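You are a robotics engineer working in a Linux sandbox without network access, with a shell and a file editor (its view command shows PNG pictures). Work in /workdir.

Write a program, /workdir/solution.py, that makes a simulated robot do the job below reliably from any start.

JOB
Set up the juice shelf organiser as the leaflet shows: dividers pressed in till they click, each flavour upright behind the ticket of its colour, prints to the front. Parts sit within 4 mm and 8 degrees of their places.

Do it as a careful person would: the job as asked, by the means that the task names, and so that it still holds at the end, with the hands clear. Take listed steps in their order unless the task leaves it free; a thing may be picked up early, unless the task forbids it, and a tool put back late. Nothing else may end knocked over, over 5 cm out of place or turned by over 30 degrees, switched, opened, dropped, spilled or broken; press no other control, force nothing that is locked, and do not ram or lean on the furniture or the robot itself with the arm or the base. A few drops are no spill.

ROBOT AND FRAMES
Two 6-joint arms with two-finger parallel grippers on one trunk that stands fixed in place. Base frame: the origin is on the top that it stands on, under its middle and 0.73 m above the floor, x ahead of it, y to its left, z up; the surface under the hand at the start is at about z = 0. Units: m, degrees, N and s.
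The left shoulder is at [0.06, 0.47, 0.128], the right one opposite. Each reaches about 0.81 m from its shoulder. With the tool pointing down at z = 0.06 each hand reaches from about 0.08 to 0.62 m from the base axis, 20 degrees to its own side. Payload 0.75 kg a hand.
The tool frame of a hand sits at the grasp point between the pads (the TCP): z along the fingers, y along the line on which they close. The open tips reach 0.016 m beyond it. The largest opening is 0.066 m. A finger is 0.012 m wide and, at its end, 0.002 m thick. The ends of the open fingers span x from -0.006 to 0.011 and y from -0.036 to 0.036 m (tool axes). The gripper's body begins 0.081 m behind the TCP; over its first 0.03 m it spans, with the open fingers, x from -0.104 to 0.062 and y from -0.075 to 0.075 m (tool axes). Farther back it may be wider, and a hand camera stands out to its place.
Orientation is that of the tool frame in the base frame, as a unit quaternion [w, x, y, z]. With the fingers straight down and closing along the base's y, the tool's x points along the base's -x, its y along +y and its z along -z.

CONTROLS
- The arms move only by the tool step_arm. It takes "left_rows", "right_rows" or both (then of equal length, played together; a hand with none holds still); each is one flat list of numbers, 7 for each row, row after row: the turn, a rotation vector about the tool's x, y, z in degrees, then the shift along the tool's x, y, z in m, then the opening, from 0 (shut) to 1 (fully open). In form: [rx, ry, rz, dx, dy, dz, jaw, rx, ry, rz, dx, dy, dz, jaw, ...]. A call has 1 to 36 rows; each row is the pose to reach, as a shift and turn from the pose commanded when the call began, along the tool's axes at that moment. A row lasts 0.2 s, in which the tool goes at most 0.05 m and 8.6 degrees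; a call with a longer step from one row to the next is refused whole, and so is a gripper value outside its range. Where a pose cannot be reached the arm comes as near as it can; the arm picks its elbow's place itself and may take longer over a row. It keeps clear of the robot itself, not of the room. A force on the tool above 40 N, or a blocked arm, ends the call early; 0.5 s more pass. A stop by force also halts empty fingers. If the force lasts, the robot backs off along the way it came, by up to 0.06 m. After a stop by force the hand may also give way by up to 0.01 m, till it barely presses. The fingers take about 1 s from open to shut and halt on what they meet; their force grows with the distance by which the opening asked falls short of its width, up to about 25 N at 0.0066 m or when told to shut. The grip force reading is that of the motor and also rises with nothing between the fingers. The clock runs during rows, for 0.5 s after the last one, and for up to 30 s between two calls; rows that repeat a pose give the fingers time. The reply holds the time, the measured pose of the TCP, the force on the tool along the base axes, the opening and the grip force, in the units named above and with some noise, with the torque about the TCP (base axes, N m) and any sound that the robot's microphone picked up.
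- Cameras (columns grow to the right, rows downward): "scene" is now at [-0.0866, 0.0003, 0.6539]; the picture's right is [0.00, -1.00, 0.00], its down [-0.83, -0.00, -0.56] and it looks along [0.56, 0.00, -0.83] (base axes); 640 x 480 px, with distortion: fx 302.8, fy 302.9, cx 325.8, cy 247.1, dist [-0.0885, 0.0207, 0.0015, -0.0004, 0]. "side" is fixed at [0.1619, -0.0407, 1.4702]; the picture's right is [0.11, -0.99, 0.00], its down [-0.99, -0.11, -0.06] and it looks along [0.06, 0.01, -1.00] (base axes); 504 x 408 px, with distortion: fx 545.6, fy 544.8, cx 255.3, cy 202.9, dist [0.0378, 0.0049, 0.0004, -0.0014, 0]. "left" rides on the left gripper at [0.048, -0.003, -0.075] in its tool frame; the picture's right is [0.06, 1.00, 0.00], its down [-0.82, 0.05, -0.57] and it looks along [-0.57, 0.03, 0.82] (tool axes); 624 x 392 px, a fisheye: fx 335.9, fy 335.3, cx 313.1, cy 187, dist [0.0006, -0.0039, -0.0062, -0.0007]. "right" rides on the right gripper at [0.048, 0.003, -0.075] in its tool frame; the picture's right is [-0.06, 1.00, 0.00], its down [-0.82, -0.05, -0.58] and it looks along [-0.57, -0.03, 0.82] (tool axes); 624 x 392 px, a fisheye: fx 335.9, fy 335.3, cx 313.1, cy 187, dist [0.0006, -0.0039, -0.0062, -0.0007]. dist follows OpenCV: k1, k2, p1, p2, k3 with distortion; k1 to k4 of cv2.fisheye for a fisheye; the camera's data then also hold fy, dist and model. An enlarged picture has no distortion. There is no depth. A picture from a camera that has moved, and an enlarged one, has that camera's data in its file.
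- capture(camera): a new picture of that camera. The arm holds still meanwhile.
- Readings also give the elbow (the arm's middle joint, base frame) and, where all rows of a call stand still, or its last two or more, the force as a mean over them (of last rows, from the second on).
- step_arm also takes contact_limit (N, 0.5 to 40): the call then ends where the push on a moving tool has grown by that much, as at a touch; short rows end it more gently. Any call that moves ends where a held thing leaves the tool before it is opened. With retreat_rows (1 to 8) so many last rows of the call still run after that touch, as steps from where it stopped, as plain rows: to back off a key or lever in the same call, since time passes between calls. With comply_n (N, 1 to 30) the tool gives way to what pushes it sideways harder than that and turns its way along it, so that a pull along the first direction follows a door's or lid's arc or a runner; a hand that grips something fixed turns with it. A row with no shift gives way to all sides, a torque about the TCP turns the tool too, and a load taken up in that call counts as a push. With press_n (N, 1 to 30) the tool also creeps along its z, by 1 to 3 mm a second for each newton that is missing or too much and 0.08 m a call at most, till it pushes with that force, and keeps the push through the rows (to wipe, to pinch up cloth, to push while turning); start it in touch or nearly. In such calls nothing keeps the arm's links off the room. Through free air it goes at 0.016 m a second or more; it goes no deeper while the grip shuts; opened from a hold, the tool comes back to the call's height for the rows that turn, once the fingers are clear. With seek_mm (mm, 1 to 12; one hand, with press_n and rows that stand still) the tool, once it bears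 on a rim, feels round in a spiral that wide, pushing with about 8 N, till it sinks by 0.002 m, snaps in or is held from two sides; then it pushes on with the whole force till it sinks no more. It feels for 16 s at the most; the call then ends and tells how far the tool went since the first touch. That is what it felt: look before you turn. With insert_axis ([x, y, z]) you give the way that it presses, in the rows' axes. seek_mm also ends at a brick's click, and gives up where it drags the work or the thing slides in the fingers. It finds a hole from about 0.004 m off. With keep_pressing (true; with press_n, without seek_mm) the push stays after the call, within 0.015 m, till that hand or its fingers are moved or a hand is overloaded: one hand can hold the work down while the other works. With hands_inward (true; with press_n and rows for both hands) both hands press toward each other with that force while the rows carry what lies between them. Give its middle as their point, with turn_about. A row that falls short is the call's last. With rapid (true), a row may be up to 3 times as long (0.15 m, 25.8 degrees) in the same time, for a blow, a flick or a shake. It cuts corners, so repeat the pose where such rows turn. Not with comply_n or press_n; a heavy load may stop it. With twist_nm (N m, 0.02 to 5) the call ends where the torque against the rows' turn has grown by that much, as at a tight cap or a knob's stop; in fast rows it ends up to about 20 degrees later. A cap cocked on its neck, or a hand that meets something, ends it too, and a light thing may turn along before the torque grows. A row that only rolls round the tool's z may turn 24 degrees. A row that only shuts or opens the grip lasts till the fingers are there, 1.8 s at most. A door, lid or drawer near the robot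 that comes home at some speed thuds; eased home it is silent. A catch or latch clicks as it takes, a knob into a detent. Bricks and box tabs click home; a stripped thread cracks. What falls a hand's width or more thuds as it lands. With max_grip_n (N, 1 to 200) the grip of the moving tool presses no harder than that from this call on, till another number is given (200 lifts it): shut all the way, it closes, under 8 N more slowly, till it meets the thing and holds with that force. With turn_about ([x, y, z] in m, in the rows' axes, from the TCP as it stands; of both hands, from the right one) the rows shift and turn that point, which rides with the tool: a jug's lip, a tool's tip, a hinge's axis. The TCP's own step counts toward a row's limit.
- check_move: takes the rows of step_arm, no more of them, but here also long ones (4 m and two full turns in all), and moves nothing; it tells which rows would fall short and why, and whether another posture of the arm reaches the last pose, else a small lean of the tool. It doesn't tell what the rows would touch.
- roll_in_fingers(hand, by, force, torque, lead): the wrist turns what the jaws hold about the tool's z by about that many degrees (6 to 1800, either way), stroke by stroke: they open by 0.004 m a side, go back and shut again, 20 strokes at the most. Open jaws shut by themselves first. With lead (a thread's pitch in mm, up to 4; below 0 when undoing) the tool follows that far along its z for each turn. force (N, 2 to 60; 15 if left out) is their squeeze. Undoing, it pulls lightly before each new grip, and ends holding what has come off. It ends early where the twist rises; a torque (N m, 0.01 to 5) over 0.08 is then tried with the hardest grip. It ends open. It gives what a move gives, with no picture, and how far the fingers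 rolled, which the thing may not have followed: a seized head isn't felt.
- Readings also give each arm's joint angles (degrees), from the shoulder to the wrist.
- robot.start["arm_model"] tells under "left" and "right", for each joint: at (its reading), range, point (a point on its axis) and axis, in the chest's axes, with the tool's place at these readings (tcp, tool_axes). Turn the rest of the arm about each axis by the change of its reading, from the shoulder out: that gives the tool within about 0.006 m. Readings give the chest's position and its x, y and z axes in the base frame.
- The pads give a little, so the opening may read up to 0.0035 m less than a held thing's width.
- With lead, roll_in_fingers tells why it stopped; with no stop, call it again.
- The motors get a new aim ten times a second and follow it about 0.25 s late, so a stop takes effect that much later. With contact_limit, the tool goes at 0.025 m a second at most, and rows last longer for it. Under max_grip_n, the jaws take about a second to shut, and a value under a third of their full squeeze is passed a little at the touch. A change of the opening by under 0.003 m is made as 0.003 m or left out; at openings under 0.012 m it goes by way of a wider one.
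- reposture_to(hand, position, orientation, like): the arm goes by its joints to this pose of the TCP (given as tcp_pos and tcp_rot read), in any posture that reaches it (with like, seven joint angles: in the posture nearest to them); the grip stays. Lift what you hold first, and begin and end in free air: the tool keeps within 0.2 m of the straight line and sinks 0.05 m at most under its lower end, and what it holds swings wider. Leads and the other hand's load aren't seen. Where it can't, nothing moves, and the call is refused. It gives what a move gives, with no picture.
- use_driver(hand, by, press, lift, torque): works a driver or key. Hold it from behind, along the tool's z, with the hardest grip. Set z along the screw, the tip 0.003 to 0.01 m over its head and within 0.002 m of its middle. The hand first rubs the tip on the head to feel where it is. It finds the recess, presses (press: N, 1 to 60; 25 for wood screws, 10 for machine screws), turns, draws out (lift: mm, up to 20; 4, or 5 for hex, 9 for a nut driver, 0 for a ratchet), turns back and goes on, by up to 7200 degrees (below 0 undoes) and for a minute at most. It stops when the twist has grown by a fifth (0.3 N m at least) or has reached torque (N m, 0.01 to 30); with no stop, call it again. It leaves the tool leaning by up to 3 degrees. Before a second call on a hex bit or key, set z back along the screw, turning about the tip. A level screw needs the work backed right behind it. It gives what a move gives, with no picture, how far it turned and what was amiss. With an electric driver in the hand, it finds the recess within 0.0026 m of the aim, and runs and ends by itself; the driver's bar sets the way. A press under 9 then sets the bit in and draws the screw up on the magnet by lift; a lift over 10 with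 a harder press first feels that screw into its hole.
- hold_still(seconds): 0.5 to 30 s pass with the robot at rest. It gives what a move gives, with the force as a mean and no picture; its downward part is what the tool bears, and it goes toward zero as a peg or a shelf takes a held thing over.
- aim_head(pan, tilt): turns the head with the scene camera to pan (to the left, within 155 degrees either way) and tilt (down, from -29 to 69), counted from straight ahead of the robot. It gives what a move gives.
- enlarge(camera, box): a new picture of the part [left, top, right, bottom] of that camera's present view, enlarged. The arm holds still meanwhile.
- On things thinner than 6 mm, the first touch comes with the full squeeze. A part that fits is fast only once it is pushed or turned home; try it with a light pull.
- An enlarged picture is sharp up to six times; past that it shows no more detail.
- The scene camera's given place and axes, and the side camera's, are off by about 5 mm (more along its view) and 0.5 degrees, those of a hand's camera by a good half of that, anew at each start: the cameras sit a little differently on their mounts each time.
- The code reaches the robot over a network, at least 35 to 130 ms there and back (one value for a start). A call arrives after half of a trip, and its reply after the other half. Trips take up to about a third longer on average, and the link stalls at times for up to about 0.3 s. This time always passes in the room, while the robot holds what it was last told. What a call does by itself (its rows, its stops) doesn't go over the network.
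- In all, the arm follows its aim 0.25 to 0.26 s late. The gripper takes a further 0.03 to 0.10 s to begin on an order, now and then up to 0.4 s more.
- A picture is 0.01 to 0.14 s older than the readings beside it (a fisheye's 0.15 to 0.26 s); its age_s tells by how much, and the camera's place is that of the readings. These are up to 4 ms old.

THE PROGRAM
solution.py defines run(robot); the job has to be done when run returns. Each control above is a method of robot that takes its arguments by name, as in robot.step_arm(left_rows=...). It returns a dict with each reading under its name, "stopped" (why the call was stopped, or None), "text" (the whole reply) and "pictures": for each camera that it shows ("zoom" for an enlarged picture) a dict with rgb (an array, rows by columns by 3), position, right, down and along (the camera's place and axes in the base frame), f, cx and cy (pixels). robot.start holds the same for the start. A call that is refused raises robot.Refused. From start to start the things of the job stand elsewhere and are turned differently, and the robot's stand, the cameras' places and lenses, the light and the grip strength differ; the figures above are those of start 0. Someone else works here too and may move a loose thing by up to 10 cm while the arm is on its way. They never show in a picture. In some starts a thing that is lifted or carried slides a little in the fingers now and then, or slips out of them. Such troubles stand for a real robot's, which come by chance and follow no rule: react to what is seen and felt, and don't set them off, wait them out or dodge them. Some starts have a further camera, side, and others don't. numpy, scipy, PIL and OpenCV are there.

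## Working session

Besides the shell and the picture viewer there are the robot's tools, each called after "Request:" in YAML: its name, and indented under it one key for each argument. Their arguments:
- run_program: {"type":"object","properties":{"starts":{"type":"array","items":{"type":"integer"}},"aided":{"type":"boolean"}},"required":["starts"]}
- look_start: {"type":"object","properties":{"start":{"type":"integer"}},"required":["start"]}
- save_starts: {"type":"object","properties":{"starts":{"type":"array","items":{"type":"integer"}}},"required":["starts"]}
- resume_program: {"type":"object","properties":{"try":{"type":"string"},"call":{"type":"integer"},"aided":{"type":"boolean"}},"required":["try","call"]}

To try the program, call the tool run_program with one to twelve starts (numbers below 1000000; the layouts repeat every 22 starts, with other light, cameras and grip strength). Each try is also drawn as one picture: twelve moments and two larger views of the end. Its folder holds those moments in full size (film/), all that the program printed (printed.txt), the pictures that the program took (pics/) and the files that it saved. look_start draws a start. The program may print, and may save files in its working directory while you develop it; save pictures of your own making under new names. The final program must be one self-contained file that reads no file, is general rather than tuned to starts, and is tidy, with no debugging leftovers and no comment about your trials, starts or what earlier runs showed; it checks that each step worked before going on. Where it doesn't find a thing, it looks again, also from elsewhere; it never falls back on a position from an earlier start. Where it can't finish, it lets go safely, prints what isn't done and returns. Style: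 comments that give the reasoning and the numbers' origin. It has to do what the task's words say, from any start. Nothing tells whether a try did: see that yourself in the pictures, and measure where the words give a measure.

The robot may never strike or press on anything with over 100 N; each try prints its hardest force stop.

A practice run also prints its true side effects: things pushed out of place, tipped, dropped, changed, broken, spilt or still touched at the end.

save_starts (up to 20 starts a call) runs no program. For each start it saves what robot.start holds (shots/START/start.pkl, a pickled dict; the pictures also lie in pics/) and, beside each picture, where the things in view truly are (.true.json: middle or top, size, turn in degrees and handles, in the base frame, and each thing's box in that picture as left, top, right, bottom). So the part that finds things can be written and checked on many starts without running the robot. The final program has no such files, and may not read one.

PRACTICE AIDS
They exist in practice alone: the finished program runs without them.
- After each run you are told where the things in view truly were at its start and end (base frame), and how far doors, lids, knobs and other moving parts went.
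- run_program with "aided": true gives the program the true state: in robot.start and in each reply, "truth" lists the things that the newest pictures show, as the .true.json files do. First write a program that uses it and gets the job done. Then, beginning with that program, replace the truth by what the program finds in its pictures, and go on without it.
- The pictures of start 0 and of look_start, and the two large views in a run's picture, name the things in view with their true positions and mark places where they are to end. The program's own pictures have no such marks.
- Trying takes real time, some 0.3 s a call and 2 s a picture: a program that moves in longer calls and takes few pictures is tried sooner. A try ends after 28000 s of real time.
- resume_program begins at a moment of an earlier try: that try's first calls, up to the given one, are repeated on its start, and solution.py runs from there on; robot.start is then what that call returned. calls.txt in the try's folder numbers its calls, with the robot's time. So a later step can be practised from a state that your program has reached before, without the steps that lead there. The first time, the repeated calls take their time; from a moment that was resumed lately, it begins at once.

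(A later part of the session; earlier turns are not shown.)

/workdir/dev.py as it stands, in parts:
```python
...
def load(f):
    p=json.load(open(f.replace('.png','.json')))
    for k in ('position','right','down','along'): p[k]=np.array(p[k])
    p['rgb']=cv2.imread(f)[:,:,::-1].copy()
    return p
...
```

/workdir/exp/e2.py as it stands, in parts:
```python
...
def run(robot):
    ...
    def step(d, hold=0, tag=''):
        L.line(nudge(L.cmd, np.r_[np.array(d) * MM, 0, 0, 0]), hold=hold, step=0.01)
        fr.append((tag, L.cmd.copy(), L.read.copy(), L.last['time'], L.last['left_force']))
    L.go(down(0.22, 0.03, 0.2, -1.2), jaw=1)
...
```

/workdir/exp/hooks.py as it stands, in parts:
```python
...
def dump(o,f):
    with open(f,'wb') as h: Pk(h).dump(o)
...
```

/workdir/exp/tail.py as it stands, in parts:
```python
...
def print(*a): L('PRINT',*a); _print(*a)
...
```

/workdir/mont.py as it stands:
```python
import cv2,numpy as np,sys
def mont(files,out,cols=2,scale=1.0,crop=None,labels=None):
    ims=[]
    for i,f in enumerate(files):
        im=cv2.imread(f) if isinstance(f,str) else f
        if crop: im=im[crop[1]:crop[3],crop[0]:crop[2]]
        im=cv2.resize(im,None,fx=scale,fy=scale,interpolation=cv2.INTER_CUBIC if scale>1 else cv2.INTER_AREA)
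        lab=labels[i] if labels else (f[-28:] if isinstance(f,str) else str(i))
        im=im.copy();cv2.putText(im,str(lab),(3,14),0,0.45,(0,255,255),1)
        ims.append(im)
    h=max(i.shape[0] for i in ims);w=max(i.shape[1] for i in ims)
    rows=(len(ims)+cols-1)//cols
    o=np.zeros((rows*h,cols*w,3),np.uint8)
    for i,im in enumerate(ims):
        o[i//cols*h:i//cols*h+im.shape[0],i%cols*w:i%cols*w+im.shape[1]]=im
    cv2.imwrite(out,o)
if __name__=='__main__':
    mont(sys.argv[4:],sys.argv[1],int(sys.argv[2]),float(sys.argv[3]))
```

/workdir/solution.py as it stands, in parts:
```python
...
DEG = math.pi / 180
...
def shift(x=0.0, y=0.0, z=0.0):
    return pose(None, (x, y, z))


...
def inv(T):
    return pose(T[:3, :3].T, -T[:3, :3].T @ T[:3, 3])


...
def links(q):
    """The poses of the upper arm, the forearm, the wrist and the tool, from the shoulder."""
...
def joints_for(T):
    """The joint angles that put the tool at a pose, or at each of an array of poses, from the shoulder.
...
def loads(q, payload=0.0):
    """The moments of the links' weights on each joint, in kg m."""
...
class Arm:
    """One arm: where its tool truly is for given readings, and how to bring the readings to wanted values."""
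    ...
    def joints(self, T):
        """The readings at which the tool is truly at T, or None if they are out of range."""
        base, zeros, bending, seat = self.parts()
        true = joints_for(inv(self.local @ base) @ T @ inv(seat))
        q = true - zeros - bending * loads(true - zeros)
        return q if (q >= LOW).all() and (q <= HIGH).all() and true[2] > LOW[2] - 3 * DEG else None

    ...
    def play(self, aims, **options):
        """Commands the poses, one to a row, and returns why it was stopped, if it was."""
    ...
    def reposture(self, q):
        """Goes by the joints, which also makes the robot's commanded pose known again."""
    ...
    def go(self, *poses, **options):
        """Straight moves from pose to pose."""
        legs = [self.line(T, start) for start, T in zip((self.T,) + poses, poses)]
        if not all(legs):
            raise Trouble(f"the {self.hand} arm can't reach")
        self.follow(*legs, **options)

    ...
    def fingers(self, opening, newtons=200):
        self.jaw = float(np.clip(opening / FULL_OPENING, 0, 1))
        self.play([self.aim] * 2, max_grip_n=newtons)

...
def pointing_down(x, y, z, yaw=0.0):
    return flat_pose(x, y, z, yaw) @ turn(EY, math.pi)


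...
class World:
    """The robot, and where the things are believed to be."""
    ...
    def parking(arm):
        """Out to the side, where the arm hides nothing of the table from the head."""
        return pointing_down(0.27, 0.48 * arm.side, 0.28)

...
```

```bash
cd /workdir && cat src/a_math.py src/c_parts.py exp/hooks.py exp/tail.py
```

```text
import collections
import copy
import functools
import itertools
import math

import cv2
import numpy as np
from scipy.optimize import least_squares
from scipy.spatial import ConvexHull, cKDTree
from scipy.spatial.transform import Rotation

# ------------------------------------------------------------------ poses
# A pose is a 4 x 4 matrix.  Lengths are metres and angles radians, unless a name says otherwise.

MM = 1e-3
DEG = math.pi / 180
EX, EY, EZ = np.eye(3)


def unit(v):
    v = np.asarray(v, float)
    return v / np.maximum(np.linalg.norm(v, axis=-1, keepdims=True), 1e-12)


def rot(vector):
    return cv2.Rodrigues(np.asarray(vector, float))[0]


def rotvec(R):
    return Rotation.from_matrix(R[:3, :3]).as_rotvec()


def pose(R=None, p=(0, 0, 0)):
    T = np.eye(4)
    if R is not None:
        T[:3, :3] = R
    T[:3, 3] = p
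    return T


def shift(x=0.0, y=0.0, z=0.0):
    return pose(None, (x, y, z))


def turn(axis, angle):
    return pose(rot(np.asarray(axis, float) * angle))


def flat_pose(x, y, z, yaw):
    return pose(rot(EZ * yaw), (x, y, z))


def inv(T):
    return pose(T[:3, :3].T, -T[:3, :3].T @ T[:3, 3])


def apply(T, points):
    return np.asarray(points, float) @ T[:3, :3].T + T[:3, 3]


def nudge(T, d):
    """T shifted by d[:3] and turned about its own origin by d[3:], both in the outer axes."""
    return pose(rot(d[3:]) @ T[:3, :3], T[:3, 3] + d[:3])


def between(A, B):
    """The nudge that takes A to B."""
    return np.r_[B[:3, 3] - A[:3, 3], rotvec(B[:3, :3] @ A[:3, :3].T)]


def apart(A, B):
    """Distance and angle between two poses."""
    d = between(A, B)
    return np.linalg.norm(d[:3]), np.linalg.norm(d[3:])


def level_part(T):
    return flat_pose(T[0, 3], T[1, 3], 0, yaw_of(T))


def yaw_of(T):
    return math.atan2(T[1, 0], T[0, 0])


def tilt_of(T):
    return math.acos(min(1.0, max(-1.0, T[2, 2])))


def wrap(angle):
    return (angle + math.pi) % (2 * math.pi) - math.pi


# ------------------------------------------------------------------ the things of the job
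# Sizes are in millimetres and were measured in enlarged pictures of the parts.  Every part has its origin in the
# middle of its underside, z up and its front towards -y, as it will stand in the deck.

LANES = (-66, 0, 66)
SLOTS = (-99, -33, 33, 99)
FLAVOURS = ("guava", "litchi", "orange")
HOLDER_SOCKETS = ((85, -25), (85, 45), (85, 115))
RACK_SLOTS = (3, -33, -69, -105)
BAR_SLOTS = (75, 0, -75)


def ring_lines(middle, u, v, sides):
    """A light disc, drawn on the face that looks along u x v."""
    m, u, v = (np.array(a, float) * MM for a in (middle, u, v))
    rim = [math.cos(a) * u + math.sin(a) * v for a in np.linspace(0, 2 * math.pi, sides + 1)]
    return [(m + a, m + b, unit(np.cross(u, v)), unit(a + b), 1) for a, b in zip(rim, rim[1:])]


def deck_shape():
    lines = []
    for x in LANES:
        for side in (-14, 14):
            lines += frame_lines((x + side, 6, 16.2), (2, 0, 0), (0, 66, 0), 1)
        # The holes' dark walls begin under a chamfer of 1.6 mm.
        lines += frame_lines((x, -66, 14.4), (25.3, 0, 0), (0, 2.3, 0), -1)
        lines += frame_lines((x, 36, 14.4), (8.3, 0, 0), (0, 11.3, 0), -1)
    for x in SLOTS:
        lines += frame_lines((x, 0, 14.4), (2.3, 0, 0), (0, 70.3, 0), -1)
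    return Shape([block(-112, 112, -80, 80, 0, 16)], lines)


def tray_shape(stock=()):
    lines = [line for x, y in HOLDER_SOCKETS for line in frame_lines((x, y, 20.1), (9.9, 0, 0), (0, 12.9, 0), -1)]
    return Shape([block(-130, 130, -150, 150, 0, 8), block(-109, 109, -116, -94, 8, 22),
                  block(-113.3, 11.3, -12.4, 142.6, 8, 22), block(68, 102, -45, 135, 8, 20), *stock], lines, crisp=True)


def carton_shape():
    lines = []
    for s in (-1, 1):
        lines += ring_lines((0, 19 * s, 65), (-19 * s, 0, 0), (0, 0, 19), 16)
        lines += frame_lines((23.5 * s, 0, 66), (0, 15 * s, 0), (0, 0, 19), 1)
        for a, b, n in (((-22, 19, 25.5), (22, 19, 25.5), EY), ((23.5, -17.5, 25.5), (23.5, 17.5, 25.5), EX)):
            lines.append((np.array(a) * [s, s, 1] * MM, np.array(b) * [s, s, 1] * MM, s * n, EZ, 1))
    return Shape([block(-23.5, 23.5, -19, 19, 0, 120, 1.5)], lines)


def carton_marks():
    """Points on a carton with their normals, and whether each has the flavour's colour (1) or is pale (0)."""
    rows = [(x, y, 120, 0, 0, 1, 1) for x, y in ((0, 0), (-13, 11), (13, -11), (0, 10), (0, -10))]
    for s in (-1, 1):
        wide = [(x, z, 1) for x in (-17, 0, 17) for z in (33, 92, 114)] + [(-19, 14, 0), (19, 14, 0), (0, 4, 0)]
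        wide += [(16 * math.cos(a), 65 + 16 * math.sin(a), 0) for a in np.radians([0, 135, 180, 225, 270, 315])]
        rows += [(-s * x, 19 * s, z, 0, s, 0, own) for x, z, own in wide]
        narrow = [(y, z, own) for y in (-10, 0, 10) for z, own in ((12, 0), (36, 1), (55, 0), (76, 0), (98, 1))]
        rows += [(23.5 * s, y, z, s, 0, 0, own) for y, z, own in narrow]
    return np.array(rows, float) * [MM, MM, MM, 1, 1, 1, 1]


def finger_shape(side):
    """One finger of a shut hand, in the tool's frame: the wedge of the last 50 mm, the loop and the carriage."""
    def piece(*levels):
        return Solid(np.array([(x, side * y, z) for z, xs, ys in levels for x in xs for y in ys]) * MM)

    wedge = ((16, (-1.4, 8.5), (-0.1, 1.4)), (-34, (-20.6, 18.5), (5.1, 23.8)))
    shape = Shape([piece(*wedge), piece(wedge[1], (-50, (-27, 28), (6.5, 27.5)), (-62, (-26, 28), (7, 27.5))),
                   piece((-62, (-20, 20), (7, 27)), (-82, (-20, 20), (7, 27)))])
    # Only the wedge's straight edges are exact enough to measure by.
    shape.samples = shape.samples[(shape.samples[:, 16] == 0) & (shape.samples[:, 2] > -33 * MM)]
    return shape


def plate_across_y(half_thickness, outline):
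    return Solid(np.array([(x, y, z) for x, z in outline for y in (-half_thickness, half_thickness)]) * MM)


DECK, TRAY, CARTON, CARTON_MARKS = deck_shape(), tray_shape(), carton_shape(), carton_marks()
BOARD = Shape([block(-130, 130, -150, 150, 0, 8)], crisp=True)
WOOD_PATCH = Shape(BOARD.solids, shade=1)
DIVIDER = Shape([prism(2, [(-69.5, 0.5), (69.5, 0.5), (69.5, 35.8), (53.8, 51.5), (-53.8, 51.5), (-69.5, 35.8)], 0.5)])
TICKET = Shape([block(-25, 25, -2, 2, 0, 46, 0.5)])
STOCKED = tray_shape([Solid(part.solids[0].core + np.array([x, y, 8]) * MM, 0.5 * MM)
                      for part, xs, y in ((DIVIDER, RACK_SLOTS, 65), (TICKET, BAR_SLOTS, -105)) for x in xs])
STOP = Shape([block(-18, 18, -14, -10, 10.5, 72.5, 1), block(-18, 18, -14, 14, 10.5, 15.5, 1),
              block(-8, 8, -11, 11, 0, 12, 1), prism(3, [(-11, 14), (12.3, 14), (12.3, 15.5), (-11, 55)], 0.7)],
             shade=-1)
# An A3 sheet; its dark rectangle is the view from above, with the lanes' colours in it.
LEAFLET = Shape([block(-210, 210, 0, 3, 0, 297)], frame_lines((150.5, 0, 65), (45.5, 0, 0), (0, 0, 32.5), -1) +
                [line for x in (-150, 50) for line in frame_lines((x, 0, 74), (50.3, 0, 0), (0, 0, 65.5))] +
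                frame_lines((150, 0, 74), (50.3, 0, 0), (0, 0, 65.5))[::2])
LEAFLET_LEAN = 30 * DEG
FINGERS = {side: finger_shape(side) for side in (-1, 1)}
# The rail, the body, the hand camera on its stalk, and the housing opposite on its bracket.
PALM = Shape([block(-28, 22, -75, 75, -106, -80), block(-40, 30, -23, 23, -140, -86),
              plate_across_y(9, [(40, -85), (51, -74), (62, -85), (51, -96), (22, -93), (22, -85)]),
              plate_across_y(23, [(-76, -143), (-61, -118), (-101, -95), (-118, -123)]),
              block(-72, -38, -15, 15, -138, -113)])


def column(radius, z0, z1):
    """An upright eight-sided block, in millimetres."""
    angles = np.radians(22.5 + 45 * np.arange(8))
    return Solid(np.array([(1.083 * radius * math.cos(a), 1.083 * radius * math.sin(a), z)
                           for a in angles for z in (z0, z1)]) * MM)


# The rest of the robot, a little larger than it looks in the scene camera.
WRIST = Shape([column(38, -228, -140)])
FOREARM = Shape([block(-32, 32, -36, 36, -28, 275)])
UPPER_ARM = Shape([block(-28, 28, -38, 38, -25, 325), block(-28, 92, -38, 38, 268, 332)])
PEDESTAL = Shape([column(103, 0, 12), column(72, 0, 84), column(54, 84, 158), block(-200, -60, -58, 58, 0, 76)])
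POST_FOOT, POST = Shape([column(53, 0, 45)]), Shape([column(22, 0, 600)])
WALL = Shape([block(-1000, 1000, 185, 300, 0, 900)])  # from the leaflet's foot
# ---- dev only: pickling of shapes and views
import pickle,os,sys,time,traceback
_SH={k:v for k,v in list(globals().items()) if isinstance(v,Shape)}; _SH.update({'F-1':FINGERS[-1],'F1':FINGERS[1]})
class Pk(pickle.Pickler):
    def persistent_id(s,o):
        if isinstance(o,Shape): return next(('S',k) for k,v in _SH.items() if v is o)
        if type(o).__name__=='Proxy': return ('R',0)
        if isinstance(o,type) and o.__name__ in globals() and globals()[o.__name__] is o and o.__module__ not in('builtins','collections','numpy'): return ('C',o.__name__)
class Upk(pickle.Unpickler):
    robot=None
    def persistent_load(s,p): return _SH[p[1]] if p[0]=='S' else globals()[p[1]] if p[0]=='C' else s.robot
def _vstate(v): return dict(v.__dict__,made={})
View.__getstate__=_vstate
def dump(o,f):
    with open(f,'wb') as h: Pk(h).dump(o)
def undump(f,robot=None):
    u=Upk(open(f,'rb')); u.robot=robot; return u.load()
def overlay(view,bodies,others,s=1.0):
    im=cv2.resize((255*(view.rgb/255.)**.6).astype(np.uint8)[:,:,::-1].copy(),None,fx=s,fy=s,interpolation=cv2.INTER_CUBIC)
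    for b in bodies:
        l=Outline(view,b,others,gap=4,most=3000)
        if len(l):
            for uv,k in zip(l.uv,l.met()): cv2.circle(im,tuple(int(round(x*16)) for x in ((uv+.5)*s-.5)),14,(0,255,0) if k>.4 else (0,0,255),-1,cv2.LINE_AA,4)
    return im
# ---- dev only: logging
class Proxy:
    def __init__(s,r,n=0): s.r=r; s.n=n; s.start=r.start; s.Refused=r.Refused; s.t=0; s.truth=[]
    def __getattr__(s,k):
        f=getattr(s.r,k)
        def call(**a):
            s.n+=1
            try: out=f(**a)
            except s.Refused as e: L('REFUSED',k,str(e)[:300]); raise
            s.t=out.get('time',s.t); s.truth=out.get('truth') or s.truth
            if out.get('stopped'): L('STOPPED',k,out['stopped'][:200])
            for l in out['text'].splitlines():
                if l.startswith('heard'): L(l[:80])
            return out
        return call
def L(*a):
    with open('log.txt','a') as h: h.write('%d %.0f '%(R.n,R.t)+' '.join('%.2f'%x if isinstance(x,float) else str(x) for x in a)+'\n')
def V(d): return '['+' '.join('%.1f'%x for x in d)+']'
def D6(A,B): return V(between(np.eye(4),inv(A)@B)/np.array([MM]*3+[DEG]*3))
def shot(tag,views,bodies,others):
    for k,v in enumerate(views): cv2.imwrite(f'dbg/{R.n:04d}_{tag}{k}.jpg',overlay(v,bodies,others))
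def hook(cls,name):
    def deco(g):
        f=getattr(cls,name); setattr(cls,name,lambda *a,**k:g(f,*a,**k))
    return deco
def true_in_deck(body):
    d=[t for t in R.truth if t['name']=='lane deck']; c=[t for t in R.truth if np.linalg.norm(np.array(t.get('centre',[9,9,9]))-body.middle)<.02]
    if not d or not c: return ''
    D=flat_pose(*d[0]['centre'][:2],0,d[0]['yaw']*DEG)
    return 'TRUE '+V(apply(inv(D),c[0]['centre'])/MM)+' yaw %.0f tilt %s'%(wrap((c[0]['yaw']-d[0]['yaw'])*DEG)/DEG,c[0].get('tilt'))
@hook(World,'look')
def _(f,W,arm,flat=None,point=None):
    T=flat and flat.T; pic=Arm.picture
    def keep(*a): W.last=pic(*a); return W.last
    Arm.picture=keep
    try: v=f(W,arm,flat,point)
    except Trouble:
        dump((W.last,W.bodies(),flat),f'dbg/{R.n:04d}_lookfail.pkl'); shot('lookfail',[W.last],[flat],W.bodies()); raise
    finally: Arm.picture=pic
    if flat: L(' look',flat.name,D6(T,flat.T),'local',D6(arm.modelled(arm.q),arm.T),'sup %.2f %d'%support([v],flat,W.bodies(),1.6))
    return v
@hook(World,'look_at')
def _(f,W,arm,b):
    T=b.T
    try: return f(W,arm,b)
    finally:
        L(' look_at',b.name,D6(T,b.T),'share %.2f'%evidence([W.last],b.at(b.T),W.bodies(b))[1]); shot('at',[W.last],[b],W.bodies()); dump((W.last,W.bodies(b),b,T),f'dbg/{R.n:04d}_at.pkl')
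@hook(World,'look_in_hand')
def _(f,W,arm,views):
    g=arm.grip; s=f(W,arm,views); b=arm.held
    L(' in_hand',b.name,D6(inv(g.tool),inv(arm.grip.tool)),'share',s,'views',len(views),'open %.1f'%(arm.opening/MM)); shot('hand',views,[b],W.bodies()); dump((views,W.bodies(),b,arm.T,g),f'dbg/{R.n:04d}_hand.pkl')
    return s
@hook(Job,'grip')
def _(f,J,arm,b,g,o,over):
    L('grip',arm.hand,b.name,V(b.middle/MM),'at',V(apply(g.tool,PADS)/MM),'w %.0f lean %.0f open %.0f'%(g.width/MM,180-tilt_of(b.T@g.tool)/DEG,o/MM))
    try: return f(J,arm,b,g,o,over)
    finally: L(' gripped %.1f'%(arm.opening/MM),D6(b.T@g.tool,arm.T))
@hook(Job,'lower')
def _(f,J,arm,goal,way,depth):
    r=f(J,arm,goal,way,depth); L(' lower',arm.held.name,r,V(goal[:3,3]/MM),'lean %.0f'%(180-tilt_of(arm.T)/DEG),D6(goal,arm.T@inv(arm.grip.tool))); return r
@hook(Job,'check')
def _(f,J,arm,seat,b):
    try: return f(J,arm,seat,b)
    finally:
        d,a=seat.error(J.world.deck,b); L(' check',seat.name,seat.part is b,'%.1f mm %.1f deg'%(d/MM,a/DEG),true_in_deck(b)); shot('check',[J.world.last],[b,J.world.deck],J.world.bodies())
@hook(World,'survey')
def _(f,W):
    try: return f(W)
    finally:
        L('survey missing',[b.name for b in W.missing]); shot('survey',[W.table],W.bodies(),W.bodies()); dump((W.table,W.bodies()),f'dbg/{R.n:04d}_survey.pkl')
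@hook(World,'first_survey')
def _(f,W):
    f(W); L('first missing',[b.name for b in W.missing],W.lanes,[b.tint for b in W.things if b.shape is TICKET]); shot('survey',[W.table],W.bodies(),W.bodies())
@hook(World,'calibrate')
def _(f,W,arm):
    f(W,arm); L('calibrated',arm.hand,len(arm.sightings),V(arm.errors[:6]/DEG),'cam',D6(np.eye(4),arm.camera_error))
@hook(Job,'to_do')
def _(f,J):
    if sys._getframe(2).f_code.co_name=='work':
        t,J.world.table=J.world.table,None; fl,J.planner.failures=J.planner.failures,collections.Counter()
        dump(J,f'snap/{R.n}.pkl'); J.world.table=t; J.planner.failures=fl; L('-- snap')
        if time.time()-T0>LIMIT or STOP_AT and f(J)[0].name==STOP_AT: raise SystemError('dev limit')
    return f(J)
_print=print
def print(*a): L('PRINT',*a); _print(*a)
_run=run
def run(robot):
    global R,T0
    T0=time.time(); os.makedirs('dbg',exist_ok=True); os.makedirs('snap',exist_ok=True); R=Proxy(robot,int(os.path.basename(RESUME)[:-4]) if RESUME else 0)
    try:
        if RESUME:
            cv2.setNumThreads(1); J=undump(RESUME,R); J.work(); print('Not done:',[s.name for s in J.to_do()])
        else: _run(R)
    except Exception: L(traceback.format_exc()); _print(traceback.format_exc()[-500:])
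    import resource; _print('calls',R.n,'robot %.0f s wall %.0f s mem %d MB'%(R.t,time.time()-T0,resource.getrusage(0).ru_maxrss/1024))
```

```bash
cd /workdir && cat exp/f5.py; ls runs/018*; cat dev.py | head -60; cat exp/x1.py
```

```text
from dev import *
np.set_printoptions(precision=2,suppress=True,linewidth=200)
def jac(q):
    T=links(q)[3]; return np.array([between(T,links(q+d)[3])/1e-5 for d in 1e-5*np.eye(6)]).T
for s in (20,2):
    log=pickle.load(open(f'runs/018_start{s}/log.pkl','rb'))
    for h in ('left','right'):
        Lg=[l for l in log if l['hand']==h and l['kind']!='long']
        e=np.array([l['cmd']-l['q']+Arm.SAG*loads(l['q']) for l in Lg])/DEG; way=np.array([l['way'] for l in Lg]); kind=np.array([l['kind'] for l in Lg])
        tau=np.array([jac(l['q']).T@np.r_[l['F'],l['M']] for l in Lg])
        print(s,h,'kp Nm/deg',np.array([np.polyfit(e[:,k],tau[:,k],1)[0] for k in range(6)]),'lead',Lg[0]['lead'][:,1]/DEG,Lg[-1]['lead'][:,1]/DEG)
        for k in (0,1,2,3,4):
            print('  j',k,' '.join('%s%+d %.2f/%.2f'%(kd[:2]+kd[4:5],w,e[m,k].mean(),e[m,k].std()) for kd in ('small','up','down','down2') for w in (1,-1) for m in [(kind==kd)&(way[:,k]==w)] if m.sum()>1))
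        for kd in ('small','down','down2'): print('   err',kd,np.sqrt(np.mean([between(links(l['goal'])[3],links(l['q'])[3])[:3]**2 for l in Lg if l['kind']==kd],0))/MM,end='')
        print()
runs/018_start2:
calls.txt
film
film.png
log.pkl
pics
printed.txt
solution.py

runs/018_start20:
calls.txt
film
film.png
log.pkl
pics
printed.txt
solution.py
import json,glob,pickle,sys,os
exec(open('/workdir/src/a_math.py').read())
from mont import mont
np.set_printoptions(precision=2,suppress=True,linewidth=170)
def load(f):
    p=json.load(open(f.replace('.png','.json')))
    for k in ('position','right','down','along'): p[k]=np.array(p[k])
    p['rgb']=cv2.imread(f)[:,:,::-1].copy()
    return p
def gam(im,g=0.6): return (255*(im/255.)**g).astype(np.uint8)
def zooms(run): return [load(f) for f in sorted(glob.glob(f'/workdir/runs/{run}/pics/*zoom.png'))]
for _f in [os.path.basename(f)[:-3] for f in sorted(glob.glob('/workdir/src/*.py'))[1:]]: exec(open(f'/workdir/src/{_f}.py').read())
def mkview(p,rig=None): return View(p['rgb'],p['f'],(p['cx'],p['cy']),rig or Rig(camera_pose(p)))
def draw(view,bodies,others=None,s=1.5,g=0.6,gap=3):
    im=cv2.resize(gam(view.rgb,g)[:,:,::-1].copy(),None,fx=s,fy=s,interpolation=cv2.INTER_CUBIC)
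    for b in bodies:
        l=Outline(view,b,bodies if others is None else others,gap=gap,most=3000)
        if not len(l): continue
        m=l.met()
        for uv,k in zip(l.uv,m):
            cv2.circle(im,tuple(int(round(x*16)) for x in ((uv+.5)*s-.5)),12,(0,255,0) if k>.4 else (0,0,255),-1,cv2.LINE_AA,4)
    return im
U=np.array([MM]*3+[DEG]*3)
def rectify(view,O,u,v,ur,vr,s=6,g=.7,grid=10):
    """plane O+u*a+v*b (mm); a to the right, b up"""
    a=np.arange(ur[0],ur[1],1/s); b=np.arange(vr[1],vr[0],-1/s)
    P=np.array(O)+a[None,:,None]*MM*np.array(u)+b[:,None,None]*MM*np.array(v)
    uv=view.project(P).astype(np.float32)
    im=gam(cv2.remap(view.rgb,uv[...,0],uv[...,1],cv2.INTER_CUBIC),g)[:,:,::-1].copy(); o=im.copy()
    for x in range(math.ceil(ur[0]/grid)*grid,int(ur[1]),grid):
        X=int((x-ur[0])*s); cv2.line(o,(X,0),(X,9999),(255,0,0),1); 
        if x%(2*grid)==0: cv2.putText(im,str(x),(X+1,28),0,.4,(255,0,0)); cv2.putText(o,str(x),(X+1,28),0,.4,(255,0,0))
    for y in range(math.ceil(vr[0]/grid)*grid,int(vr[1]),grid):
        Y=int((vr[1]-y)*s); cv2.line(o,(0,Y),(9999,Y),(255,0,0),1); 
        if y%(2*grid)==0: cv2.putText(im,str(y),(0,Y-2),0,.4,(255,0,0));cv2.putText(o,str(y),(0,Y-2),0,.4,(255,0,0))
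    return cv2.addWeighted(im,.7,o,.3,0)
def scene_rig(run='005_start20'):
    log,tr=pickle.load(open(f'/workdir/runs/{run}/log.pkl','rb'))
    Z=zooms(run); d=[t for t in tr if t['name']=='lane deck'][0]
    D=Body(deck_shape(),flat_pose(*d['centre'][:2],0,d['yaw']*DEG))
    rig=Rig(camera_pose(Z[3])); V=[mkview(p,rig) for p in Z[3:8]]; T0=rig.T.copy()
    rig.T=slide(V[0],[D],[],60,[-.02,0,.02])[0]
    align(V[:1],[D],[],[rig],[near_to(rig,T0,.01,2*DEG)]); align(V,[D],[],[rig],[near_to(rig,T0,.01,2*DEG)],(6,3,3))
    return rig
def tune(make,par,cases,steps=(1,.4,.15),verbose=True,sym=None):
    """cases: list of (views, Body, others, free(list), beliefs); coordinate search on support"""
    def score():
        sh=make(**par); tot=0;n=0
        for views,b,others,free,bel in cases:
            b.shape=sh
            if free: align(views,[b],others,free,bel,(3,3))
            for v in views:
                l=Outline(v,b,others,gap=2,most=3000)
                if len(l): m=l.met(1.0); tot+=m.sum(); n+=len(m)
        return tot/n
    best=score()
    for st in steps:
        for rep in range(2):
            for k in par:
                for sg in (1,-1):
@hook(Arm,'follow')
def _(f,arm,*legs,**k):
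    try: return f(arm,*legs,**k)
    finally:
        if arm.held and GOAL[0] is not None:
            G=GOAL[0]; L('   f',D6(G,arm.tool_at(legs[-1][-1])@inv(arm.grip.tool))[:-1].rsplit(' ',3)[0],'->',D6(G,arm.T@inv(arm.grip.tool)),V((arm.q-legs[-1][-1])/DEG*10),V(arm.reply[arm.hand+'_force']))
            z=(inv(G)@arm.T@inv(arm.grip.tool))[2,3]
            if z<.018:
                W=GOAL[1]; vs=W.head_view(G[:3,3],W.deck); b=arm.held.at(arm.T@inv(arm.grip.tool)); T=b.T
                if vs:
                    s=best_of(vs,b,[T],W.bodies(),lambda t:[near_to(t,T,(.5*MM,3*MM,1*MM),(3*DEG,.3*DEG,.3*DEG))]); L('      head',D6(G,b.T),s); shot('m',vs,[b,W.deck],W.bodies()+[b])
GOAL=[None,None]
@hook(Job,'lower')
def _(f,J,arm,goal,way,depth):
    GOAL[:]=goal,J.world
    try: return f(J,arm,goal,way,depth)
    finally: raise SystemError
```

```bash
cd /workdir && cat src/i_plan.py
```

```text
# ------------------------------------------------------------------ grips

# The tool's pose in the thing's frame, the width between the pads, how much less good it is than the best,
# and whether the thing may be set into the deck with it.
Grip = collections.namedtuple("Grip", "tool width cost final")
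# How a hand gets to a thing and away with it: its opening, how far it backs off empty, the shifts that lift the
# thing clear, and how tight all that is.
Access = collections.namedtuple("Access", "opening back lifts cost")
Move = collections.namedtuple("Move", "cost arm body grip goal access")

# Where each part can be pinched: the point (mm), the closing axis, the width (mm), the cost, and whether final.
# Pads on the edges of a plate are set 2 mm towards one face, so that the tips stay off the top if it lies flat.
PINCHES = {
    CARTON: [((0, 0, 99), EX, 47, 0, True), ((0, 0, 99), EY, 38, 0.3, False)] +
            [((0, 0, z), axis, width, cost, False) for z, cost in ((64, 0.3), (54, 0.5), (22, 0.5))
             for axis, width in ((EX, 47), (EY, 38))],
    STOP: [((0, -12, 62), EY, 4, 0, True), ((0, -12, 60), EX, 36, 0.4, True), ((0, -3, 25), EX, 6, 0.5, True)] +
          [((x, -12, 62), EY, 4, 0.2, True) for x in (-8, 8)] +
          [((0, y, z), EX, 36, 0.7, True) for y in (-13.5, -10.2) for z in (60, 42)] +
          [((0, 0, 5), EX, 16, 1.0, False), ((0, 4, 13), EX, 36, 1.0, False), ((0, 0, 5), EY, 22, 1.0, False)],
    DIVIDER: [((0, 0, 35), EX, 4, 0, True)],
    TICKET: [((0, 0, 32), EY, 4, 0, True)],
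}
# A carton of 0.2 kg needs 2 N or so; a hard grip would dent it.
SQUEEZE = collections.defaultdict(lambda: 200, {CARTON: 11})


@functools.lru_cache(maxsize=None)
def grips(shape):
    """Each pinch from all round its closing axis, as far as the fingers and the palm stay clear of the thing."""
    found, thing = [], Pieces([Body(shape, np.eye(4))])
    for point, axis, width, cost, final in PINCHES[shape]:
        first = -EZ if axis[2] == 0 else -EX
        for y, angle in itertools.product((axis, -axis), np.radians(np.arange(0, 360, 10))):
            z = rot(axis * angle) @ first
            R = np.array([np.cross(y, z), y, z]).T
            tool = pose(R, np.array(point) * MM - R @ PADS)
            if min(thing.gap(hand_bodies(tool, (width + more) * MM)) for more in (2, 8)) > 0:
                found.append(Grip(tool, width * MM, cost, final and z[2] < -math.cos(52 * DEG)))
    return found


def stance_costs(arm, shape, poses, tools):
    """How awkward it is for an arm to have a thing at some poses with the tool at some poses on it, whatever is
    around; infinite where it can't be.  The two arrays are broadcast against each other."""
    tools = poses @ tools
    lean = np.arccos(np.clip(-tools[..., 2, 2], -1, 1))
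    spare = np.minimum(arm.spare(tools), arm.spare(shift(z=0.035) @ tools))
    # Pads hardly resist a swing, so a carton has to hang under them or be held at its middle.
    lever = np.linalg.norm((tools @ np.r_[PADS, 1] - poses @ np.r_[shape.middle, 1])[..., :2], axis=-1)
    possible = (lean < 72 * DEG) & (spare > 0) & ((lever < 11 * MM) | (shape is not CARTON))
    return np.where(possible, lean_cost(lean) + 0.6 * np.maximum(0, 1 - spare / (15 * DEG)), math.inf)


def lean_cost(lean):
    return 0.6 * (lean / (45 * DEG)) ** 2


def access(space, body, grip, T, plays):
    """The Access to a thing at T, or None.  The fingers open by the best of the `plays` on each side."""
    arm, tool, own = space.arm, T @ grip.tool, Pieces([body.at(T)])
    q = arm.joints(tool)
    if q is None or space.gap(q, grip.width) < 0.2 * MM or space.arm_gap(q) < 4 * MM:
        return None

    def reached(pose_):
        there = arm.joints(pose_)
        return there is not None and np.abs(there - q).max() < 60 * DEG and space.arm_gap(there) > 4 * MM

    openings = [min(FULL_OPENING, grip.width + 2 * play * MM) for play in plays]
    room = [min(space.hand_gap(tool, w), (w - grip.width) / 2, own.gap(hand_bodies(tool, w)) + 2 * MM) for w in openings]
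    opening, gap = next((w, r) for w, r in zip(openings, room) if r > max(room) - 0.4 * MM)
    if gap < 0.2 * MM:
        return None
    for back in np.array([15, 30, 45, 60, 80, 100, 125]) * MM:
        there = tool @ shift(z=-back)
        free = min(space.hand_gap(there, opening), own.gap(hand_bodies(there, opening)) + 2 * MM)
        if free < min(gap, 2 * MM) - MM or not reached(there):
            return None
        if back > 0.04 and free > 11 * MM:
            break
    else:
        return None

    def gaps(offset):
        moved = shift(*offset)
        return space.things.each_gap(hand_bodies(moved @ tool, grip.width) + [body.at(moved @ T)])

    # Nothing may come nearer to the thing than it is to begin with, or than 2 mm, give or take 1 mm.
    floor = np.minimum(gaps(0 * EZ), 2 * MM) - MM
    sideways = [rot(EZ * (yaw_of(T) + k * math.pi / 2)) @ EX * 0.02 for k in range(4)]
    for up in np.array([14, 27, 40, 54, 75, 100, 135])[:, None] * MM * EZ:
        if (gaps(up) < floor).any() or not reached(shift(*up) @ tool):
            return None
        for lifts in [[up]] + [[up, up + step] for step in sideways] if up[2] > 0.02 else ():
            if gaps(lifts[-1]).min() > 11.5 * MM and (len(lifts) == 1 or (gaps(sum(lifts) / 2) >= floor).all() and
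                                                      reached(shift(*lifts[-1]) @ tool)):
                return Access(opening, back, lifts, 0.25 * max(0, 5 - gap / MM))
    return None


# ------------------------------------------------------------------ choosing moves

TAKING, LEAVING = (9, 6, 4, 2.5), (4, 2.5)  # mm of play on each side of a thing


class Planner:
    def __init__(self, world):
        self.world = world
        self.failures = collections.Counter()  # makes the next try a different one

    def best(self, bodies, goals, final, arms=None, without=()):
        """The best Move of one of the bodies to one of the goals (cost, pose), or None."""
        extras, poses = np.array([cost for cost, _ in goals]), np.reshape([T for _, T in goals], (-1, 4, 4))
        takes = []
        for arm, body in itertools.product(arms or self.world.arms, bodies if goals else ()):
            if arm.held is not body and (arm.held or body not in self.world.things):
                continue
            choices = [arm.grip] if arm.held else [grip for grip in grips(body.shape) if grip.final or not final]
            tools, costs = np.array([grip.tool for grip in choices]), np.zeros(len(choices))
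            if not arm.held:
                # Of equal grips, that is better which the hand is already turned for.
                turned = np.arccos(np.clip((np.sum(arm.T[:3, :3] * (body.T @ tools)[:, :3, :3], (1, 2)) - 1) / 2, -1, 1))
                costs = (stance_costs(arm, body.shape, body.T, tools) + 0.3 * np.minimum(1, turned / (30 * DEG)) +
                         [grip.cost + self.failures[body, id(grip)] for grip in choices])
            space = self.world.own_space(arm, body, *without)
            takes += [(costs[k] + extras + stance_costs(arm, body.shape, poses, tools[k]), space, body, choices[k])
                      for k in np.flatnonzero(costs < math.inf)]
        best, tried = Move(math.inf, *[None] * 5), 0
        for costs, space, body, grip in sorted(takes, key=lambda take: take[0].min()):
            if costs.min() >= best.cost or tried > 50:
                break
            way = None if space.arm.held else access(space, body, grip, body.T, TAKING)
            if way or space.arm.held:
                costs, tried = costs + (way.cost if way else 0), tried + 1
                for k in np.argsort(costs)[:12]:
                    there = costs[k] < best.cost and access(space, body, grip, poses[k], LEAVING)
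                    if there and costs[k] + there.cost < best.cost:
                        best = Move(costs[k] + there.cost, space.arm, body, grip, poses[k], way)
        return best if best.arm else None

    def free_poses(self, body, ups, kept_clear):
        """Poses of a thing, each with a cost, that have room around them and lie wholly on the top or on one plate."""
        world, cell = self.world, 5 * MM
        origin = np.array([REACHED[0][0], REACHED[1][0]])
        taken = np.zeros([int(np.ptp(span) / cell) for span in REACHED[::-1]], np.uint8)
        pedestals = [arm.bodies()[0] for arm in world.arms]
        for other in world.bodies(body) + world.fixed + pedestals + list(kept_clear):
            for k, solid in enumerate(other.shape.solids):
                hull = cv2.convexHull(np.round((apply(other.T, solid.core)[:, :2] - origin) / cell).astype(np.int32))
                if k == 0 and other in (world.tray, world.board):
                    cv2.polylines(taken, [hull], True, 1)
                else:
                    cv2.fillConvexPoly(taken, hull, 1)
        distances = cv2.distanceTransform(1 - taken, cv2.DIST_L2, 5) * cell

        def room(points):
            return lookup(distances, (np.reshape(points, (1, -1, 2)) - origin) / cell).min()

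        # Both arms work well within these bounds, and the cloths lie beyond them.
        spots = sorted((15 * max(0, 0.08 - room((x, y))) + 1.5 * math.dist((x, y), body.middle[:2]), x, y)
                       for x, y in itertools.product(np.arange(0.12, 0.47, 0.01), np.arange(-0.38, 0.385, 0.01))
                       if room((x, y)) > 0.032 and 0.2 < min(math.dist((x, y), arm.shoulder[:2, 3]) for arm in world.arms) < 0.5)
        chosen, poses = [], []
        for cost, x, y in spots:
            if len(chosen) < 10 and all(math.dist((x, y), other) > 0.06 for other in chosen):
                chosen.append((x, y))
                for R in turns_about_z(ups, 30):
                    place = np.array([x, y, level_at((x, y), world.flats) - (body.shape.rim @ R[2]).min()])
                    T = pose(R, place - R @ body.shape.middle * [1, 1, 0])
                    moved = apart(T, body.T)[0] > 0.02 or apart(T, body.T)[1] > 20 * DEG
                    if moved and room(apply(T, body.shape.rim[::5])[:, :2]) > 0.01:
                        poses.append((cost, T))
        return poses

    def raising_costs(self, body, poses):
        """How awkward it would be to stand a thing up again if it lay at each of some poses."""
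        handy = [grip for grip in grips(body.shape) if grip.tool[2, 2] < -0.6]
        tools, spaces = np.array([grip.tool for grip in handy]), [self.world.own_space(arm, body) for arm in self.world.arms]
        own = [grip.cost + lean_cost(math.acos(min(1, -grip.tool[2, 2]))) for grip in handy]
        for T in poses:
            costs = np.array([own + stance_costs(space.arm, body.shape, T, tools) for space in spaces])
            costs[:, np.abs(tools[:, :3, 1] @ T[2, :3]) > 0.3] = math.inf  # one finger would have to get under it
            best = zip(*np.unravel_index(np.argsort(costs, axis=None)[:4], costs.shape))
            yield next((costs[a, k] for a, k in best if costs[a, k] < 2.5 and all(
                spaces[a].hand_gap(T @ tools[k] @ shift(z=-back), handy[k].width + 0.012) > 2 * MM for back in (0, 0.05))), math.inf)

    def aside(self, body, kept_clear=(), without=(), arms=None):
        """A Move that stands a thing on a free spot, or failing that, lays it down so that it can be stood up."""
        move = self.best([body], self.free_poses(body, [EZ], kept_clear), False, arms, without)
        if not move:
            goals = self.free_poses(body, face_ups(body.shape), kept_clear)
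            costs = self.raising_costs(body, [T for _, T in goals])
            move = self.best([body], [(a + b, T) for (a, T), b in zip(goals, costs) if b < math.inf], False, arms, without)
        return move

    def in_the_way(self, move, loose):
        """Those of the loose things that the hand or its load would meet on a move."""
        swept = []
        for T in (move.body.T, move.goal):
            tool = T @ move.grip.tool
            for step in np.linspace(0, 0.06, 4):
                swept += hand_bodies(tool @ shift(z=-step), min(FULL_OPENING, move.grip.width + 8 * MM))
                swept += [move.body.at(shift(z=step) @ T)]
        return Pieces(loose).near(swept, 8 * MM)

    def burdens(self, body, loose):
        """The loose things that lie or lean on a body."""
        touching = Pieces([b for b in loose if b is not body]).near([body], 3 * MM)
        return [b for b in touching if unsteadiness(b, [f for f in self.world.flats if f is not body]) > 2 * MM]

    # -- the deck

    @staticmethod
    def work_places():
        """Poses of the deck, with costs, in which both arms reach all of it with the tool nearly upright: its long
        side points away from the robot, midway between the shoulders and as near as the head's post allows."""
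        return [(4 * abs(x - 0.22) + 12 * abs(y - 0.005) + abs(yaw) / 40 + 0.3 * flip,
                 flat_pose(x, y, 0, yaw * DEG + flip * math.pi))
                for x in (0.205, 0.22, 0.24) for y in (-0.01, 0.005, 0.02) for yaw in (-12, 0, 12) for flip in (0, 1)]

    def deck_way(self, loose):
        """The poses along which to slide the deck to a work place, and the loose things that are in the way."""
        world, start, options = self.world, self.world.deck.T, []
        riders = [b for b in world.things if b.on is world.deck and b not in loose]
        hard = Pieces(world.bodies(world.deck, *loose, *riders) + world.fixed)
        floor = np.minimum(hard.each_gap([world.deck]), 9 * MM) - 2 * MM
        for cost, goal in self.work_places():
            angle = wrap(yaw_of(goal) - yaw_of(start))
            for pivot in (None, goal[:2, 3], start[:2, 3], (0.22, -0.03), (0.22, 0.03), (0.27, 0), (0.32, 0)):
                way = [start, goal] if pivot is None else [start, *(flat_pose(*pivot, 0, yaw_of(T)) for T in (start, goal)), goal]
                length = sum(apart(a, b)[0] for a, b in zip(way, way[1:]))
                options.append((cost + 0.25 * abs(angle) + length, way))
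        best = (math.inf, None, [])
        for cost, way in sorted(options, key=lambda o: o[0]):
            if cost >= best[0]:
                break
            poses = [nudge(a, between(a, b) * t) for a, b in zip(way, way[1:])
                     for t in np.linspace(0, 1, 2 + int((apart(a, b)[0] + 0.14 * apart(a, b)[1]) / 0.012))[1:]]
            if all((hard.each_gap([world.deck.at(T)]) >= floor).all() for T in poses):
                met = Pieces(loose).near([world.deck.at(T) for T in [start] + poses], 12 * MM)
                if cost + 0.8 * len(met) < best[0]:
                    best = (cost + 0.8 * len(met), poses, met)
        return best[1:]

    def deck_grip(self, poses, loose):
        """An arm and a Grip for sliding the deck, and the loose things that are in the hand's way.
        The fingers go 9 mm into two of the sockets, or pinch a divider that has clicked in."""
        world, deck = self.world, self.world.deck
        choices = [Grip(shift(x * MM, 36 * MM, 10 * MM) @ turn(EX, lean * DEG) @ pointing_down(0, 0, 0, side * math.pi / 2) @
                        shift(*-PADS), 49.4 * MM, abs(lean) / 20, False)
                   for x in (-33, 33) for side in (-1, 1) for lean in (0, -10, 10, -20, 20)]
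        options = [(arm, grip, None) for arm in world.arms for grip in choices]
        for body in world.things:
            if body.on is deck and body.shape is DIVIDER and body not in loose:
                options += [(arm, grip._replace(tool=inv(deck.T) @ body.T @ grip.tool, cost=1), body)
                            for arm in world.arms for grip in grips(DIVIDER) if grip.tool[2, 2] < -0.9]
        found = []
        for arm, grip, handle in options:
            opening = grip.width + 7 * MM
            tools = [T @ grip.tool for T in [shift(z=0.05) @ deck.T, deck.T] + poses[::2] + [shift(z=0.05) @ poses[-1]]]
            path = [arm.joints(T) for T in tools]
            if any(q is None for q in path) or np.abs(np.diff(path, axis=0)).max() > 40 * DEG:
                continue
            riders = [b for b in world.things if b.on is deck and b not in loose]
            space = world.own_space(arm, deck, *loose, *riders)
            if (Pieces([b for b in riders if b is not handle]).gap(hand_bodies(tools[1], opening)) > MM and
                    all(space.gap(q, opening) > 3 * MM for q in path)):
                met = Pieces(loose).near([b for T in tools for b in hand_bodies(T, opening)], 8 * MM)
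                spare = arm.spare(np.array(tools)).min()
                found.append((grip.cost + 2 * len(met) + max(0, 1 - spare / (20 * DEG)), arm, grip, met))
        return min(found, key=lambda f: f[0])[1:] if found else None
```

```bash
cd /workdir && tail -42 runs/018_start20/solution.py; cat > exp/f6.py <<'E'
from dev import *
np.set_printoptions(precision=2,suppress=True,linewidth=200)
log=pickle.load(open('runs/018_start20/log.pkl','rb'))
Lg=[l for l in log if l['hand']=='left']
print(len(Lg),Lg[0].keys())
for l in Lg[:26]:
    print('%-6s'%l['kind'],l['way'].round(0).astype(int),(l['cmd']-l['q']+Arm.SAG*loads(l['q']))/DEG,l['q']/DEG)
E
./py exp/f6.py
```

```text
                troubled, seats = False, self.to_do()
                if not seats:
                    self.world.survey()
                    if not self.to_do():
                        return
                elif self.deck_is_handy() or any(arm.held for arm in self.world.arms):
                    self.fill(seats[0])
                else:
                    self.bring_deck()
            except Trouble as trouble:
                print(f"Looking again: {trouble}")
                troubled, troubles = True, troubles + 1
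                if troubles > 12:
                    return


def run(robot):
    cv2.setNumThreads(1)
    world = World(robot)
    world.first_survey()
    for arm in world.arms:
        world.calibrate(arm)
        world.park(arm)
    job = Job(world)
    job.work()
    print("Not done:", [seat.name for seat in job.to_do()])
import pickle
def run(robot):
    rng=np.random.default_rng(1); log=[]
    A=[Arm(robot,'left'),Arm(robot,'right')]
    for a in A: a.reposture(a.joints(World.parking(a)))
    for a,P in ((A[0],(.15,0.02,.2,0.2)),(A[1],(.33,-.25,.2,1.2))):
        T0=pointing_down(*P)
        def mv(T,kind,speed=.05):
            q0=a.q; q=a.joints(T); lead=a.lead.copy(); a.follow([q],speed=speed,relax=False); way=a.way.copy()
            log.append(dict(hand=a.hand,kind=kind,q0=q0,goal=q,q=a.q,cmd=joints_for(inv(a.shoulder)@a.aim),way=way,lead=lead,F=a.reply[a.hand+'_force'],M=a.reply[a.hand+'_ft_torque']))
        mv(T0,'long',.18)
        for k in range(14): mv(shift(*rng.normal(0,.8*MM,3))@T0,'small')
        for k in range(8):
            mv(shift(z=.01)@T0,'up'); mv(shift(*rng.normal(0,.5*MM,2),0)@T0,'down',.025); mv(shift(*rng.normal(0,.5*MM,2),-.008)@T0,'down2',.025)
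        mv(World.parking(a),'long',.18)
    pickle.dump(log,open('log.pkl','wb'))
40 dict_keys(['hand', 'kind', 'q0', 'goal', 'q', 'cmd', 'way', 'lead', 'F', 'M'])
long   [-1  1 -1 -1 -1 -1] [-0.12  1.17 -0.56 -0.08 -0.03 -0.3 ] [-78.68  19.81  68.09  -0.02  91.87 -90.04]
small  [ 1  1 -1  0  1 -1] [ 0.11  1.12 -0.46 -0.01  0.19 -0.12] [-78.67  19.94  67.98   0.    92.07 -90.26]
small  [-1 -1  1  0 -1 -1] [-0.12 -0.98  0.27 -0.14 -0.08  0.03] [-78.79  19.9   68.28   0.14  92.04 -90.38]
small  [ 1 -1 -1 -1 -1  1] [ 0.26 -0.44 -0.74 -0.35  0.18  0.25] [-78.86  19.78  68.29   0.22  91.79 -90.22]
small  [ 1  1 -1 -1  1  1] [ 0.17  1.27 -0.8  -0.21  0.48  0.1 ] [-78.6   19.91  67.98  -0.02  91.88 -89.96]
small  [-1  1  0  0  1 -1] [-0.17  1.11 -0.2  -0.09  0.2  -0.36] [-78.7   20.16  67.73   0.    92.11 -90.07]
small  [ 1 -1  1  0 -1 -1] [ 0.12 -0.92 -0.14 -0.09  0.26 -0.  ] [-78.54  19.96  68.27   0.    91.77 -90.36]
small  [-1  1 -1  0  1  1] [-0.18  1.03 -0.42 -0.08  0.2   0.17] [-78.73  20.2   67.51  -0.01  92.17 -90.21]
small  [ 1 -1  1  0 -1  1] [ 0.14 -1.23  0.36 -0.14  0.07  0.13] [-78.73  20.02  67.86   0.11  92.11 -90.09]
small  [-1  1 -1 -1  0 -1] [-0.05  1.11 -0.48 -0.21  0.26 -0.2 ] [-79.09  20.12  67.58  -0.02  92.07 -90.46]
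small  [ 1 -1  1  0 -1  1] [ 0.33 -1.18  0.41 -0.22 -0.05  0.22] [-78.87  20.06  67.82   0.13  92.22 -90.23]
small  [ 1  1 -1 -1 -1  1] [ 0.09  0.94 -0.34 -0.33  0.09  0.07] [-78.36  20.38  67.49   0.11  92.12 -89.84]
small  [-1 -1  1 -1 -1 -1] [-0.04 -1.34  0.6  -0.18 -0.33 -0.13] [-78.55  20.14  67.66  -0.08  92.55 -90.03]
small  [-1  1 -1  1 -1 -1] [-0.06  0.86 -0.21 -0.11 -0.07 -0.25] [-78.79  20.33  67.39   0.24  92.37 -90.15]
small  [ 1 -1  1 -1 -1 -1] [ 0.04 -1.19  0.32 -0.26 -0.11 -0.02] [-78.53  20.12  67.92   0.02  92.19 -90.35]
up     [-1  0 -1 -1  1  1] [-0.1  -0.21 -0.24 -0.12  0.09  0.13] [-78.68  20.06  65.73  -0.13  94.1  -90.06]
down   [-1  1  1  1 -1 -1] [-0.11  1.    0.08 -0.1   0.05 -0.27] [-78.69  20.07  68.15   0.14  91.99 -90.05]
down2  [-1 -1  1 -1 -1 -1] [-0.14 -1.22  0.42 -0.01 -0.29 -0.35] [-78.64  20.01  69.35  -0.22  90.77 -90.  ]
up     [-1  1 -1  1  1 -1] [-0.08  1.1  -0.55 -0.1   0.37 -0.23] [-78.71  20.01  66.01   0.09  93.74 -90.18]
down   [ 0  1  1 -1 -1  0] [ 0.08  1.07  0.23 -0.31  0.02 -0.05] [-78.73  20.09  67.86   0.11  92.04 -90.09]
down2  [ 1 -1  1 -1 -1  1] [ 0.09 -1.27  0.59 -0.03 -0.45 -0.15] [-78.55  20.06  69.29  -0.21  90.9  -89.92]
up     [-1  1 -1  1  1 -1] [-0.16  0.97 -0.35  0.07  0.16 -0.37] [-78.64  20.15  65.87  -0.11  93.99 -90.01]
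down   [-1  0  1  1 -1 -1] [-0.11  0.01  0.53 -0.14 -0.46 -0.38] [-78.69  20.19  67.66   0.15  92.48 -90.05]
down2  [ 1 -1  1 -1 -1 -1] [-0.03 -1.33  0.73 -0.11 -0.55 -0.23] [-78.5   20.16  69.16  -0.09  90.92 -90.2 ]
up     [-1 -1 -1  1  1  1] [-0.26 -1.19  0.07  0.11 -0.22 -0.05] [-78.54  20.04  65.62  -0.13  94.24 -90.03]
down   [-1  1  1  1 -1 -1] [-0.11  0.81  0.72 -0.13 -0.58 -0.27] [-78.69  20.34  67.74   0.16  92.37 -90.17]
```

```bash
cd /workdir && cat src/*.py > solution.py && cat >> solution.py <<'E'
import pickle
def run(robot):
    np.set_printoptions(precision=5,suppress=True,linewidth=200)
    rng=np.random.default_rng(1); log=[]
    A=[Arm(robot,'left'),Arm(robot,'right')]
    for a in A: a.reposture(a.joints(World.parking(a)))
    robot.hold_still(seconds=10)
    for k in range(5):
        r=robot.hold_still(seconds=.5); print(r['left_tcp_pos'],r['left_tcp_rot'],r['left_joint angles'])
    for k in range(2):
        z=robot.enlarge(camera='left',box=[100,100,200,200])['pictures']['zoom']; print(z['position'],z['along'])
    still=[robot.hold_still(seconds=.5) for k in range(15)]
    still=[{k:v for k,v in r.items() if k!='pictures'} for r in still]
    a=A[0]; a.fingers(0)
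    def rec(kind):
        log.append(dict(kind=kind,q=a.q,ja=a.reply['left_joint angles'],cmd=joints_for(inv(a.shoulder)@a.aim),read=a.read,F=a.reply['left_force'],M=a.reply['left_ft_torque'],stopped=a.reply['stopped']))
    T0=pointing_down(.12,.16,.12,0.0)
    a.go(shift(z=.15)@T0,T0); rec('air')
    z=.12
    while z>-.03:
        z-=.02 if z>.065 else .004
        a.go(pointing_down(.12,.16,z),speed=.03,free=False,relax=False); rec('down')
        if a.read[2,3]-z>.012: break
    base=a.aim
    for k in range(30):
        q=joints_for(inv(a.shoulder)@base)+rng.uniform(-1,1,6)*np.radians([.5,1.2,1.2,.8,.8,0])
        s=a.play([a.shoulder@links(q)[3]]*4); rec('push')
        if s: break
    a.go(T0,free=False)
    pickle.dump((log,still),open('log.pkl','wb'))
E
python3 - <<'E'
import json
for s in (20,2):
    t=json.load(open(f'/workdir/shots/{s}/pics/000_scene.true.json'))
    t=t if isinstance(t,list) else t.get('things',t)
    print(s,[(x['name'][:8],[round(v,2) for v in x.get('centre',[0,0,0])[:2]]) for x in t if 'centre' in x and x['centre'][1]>0 and x['centre'][0]<.35])
E
```

```text
20 [('back sto', [0.27, 0.18]), ('back sto', [0.27, 0.29]), ('guava sh', [0.21, 0.23]), ('litchi s', [0.21, 0.38]), ('orange s', [0.21, 0.3])]
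2 [('lane dec', [0.34, 0.04]), ('back sto', [0.32, 0.42]), ('guava sh', [0.24, 0.3]), ('litchi s', [0.27, 0.45]), ('orange s', [0.26, 0.37])]
```

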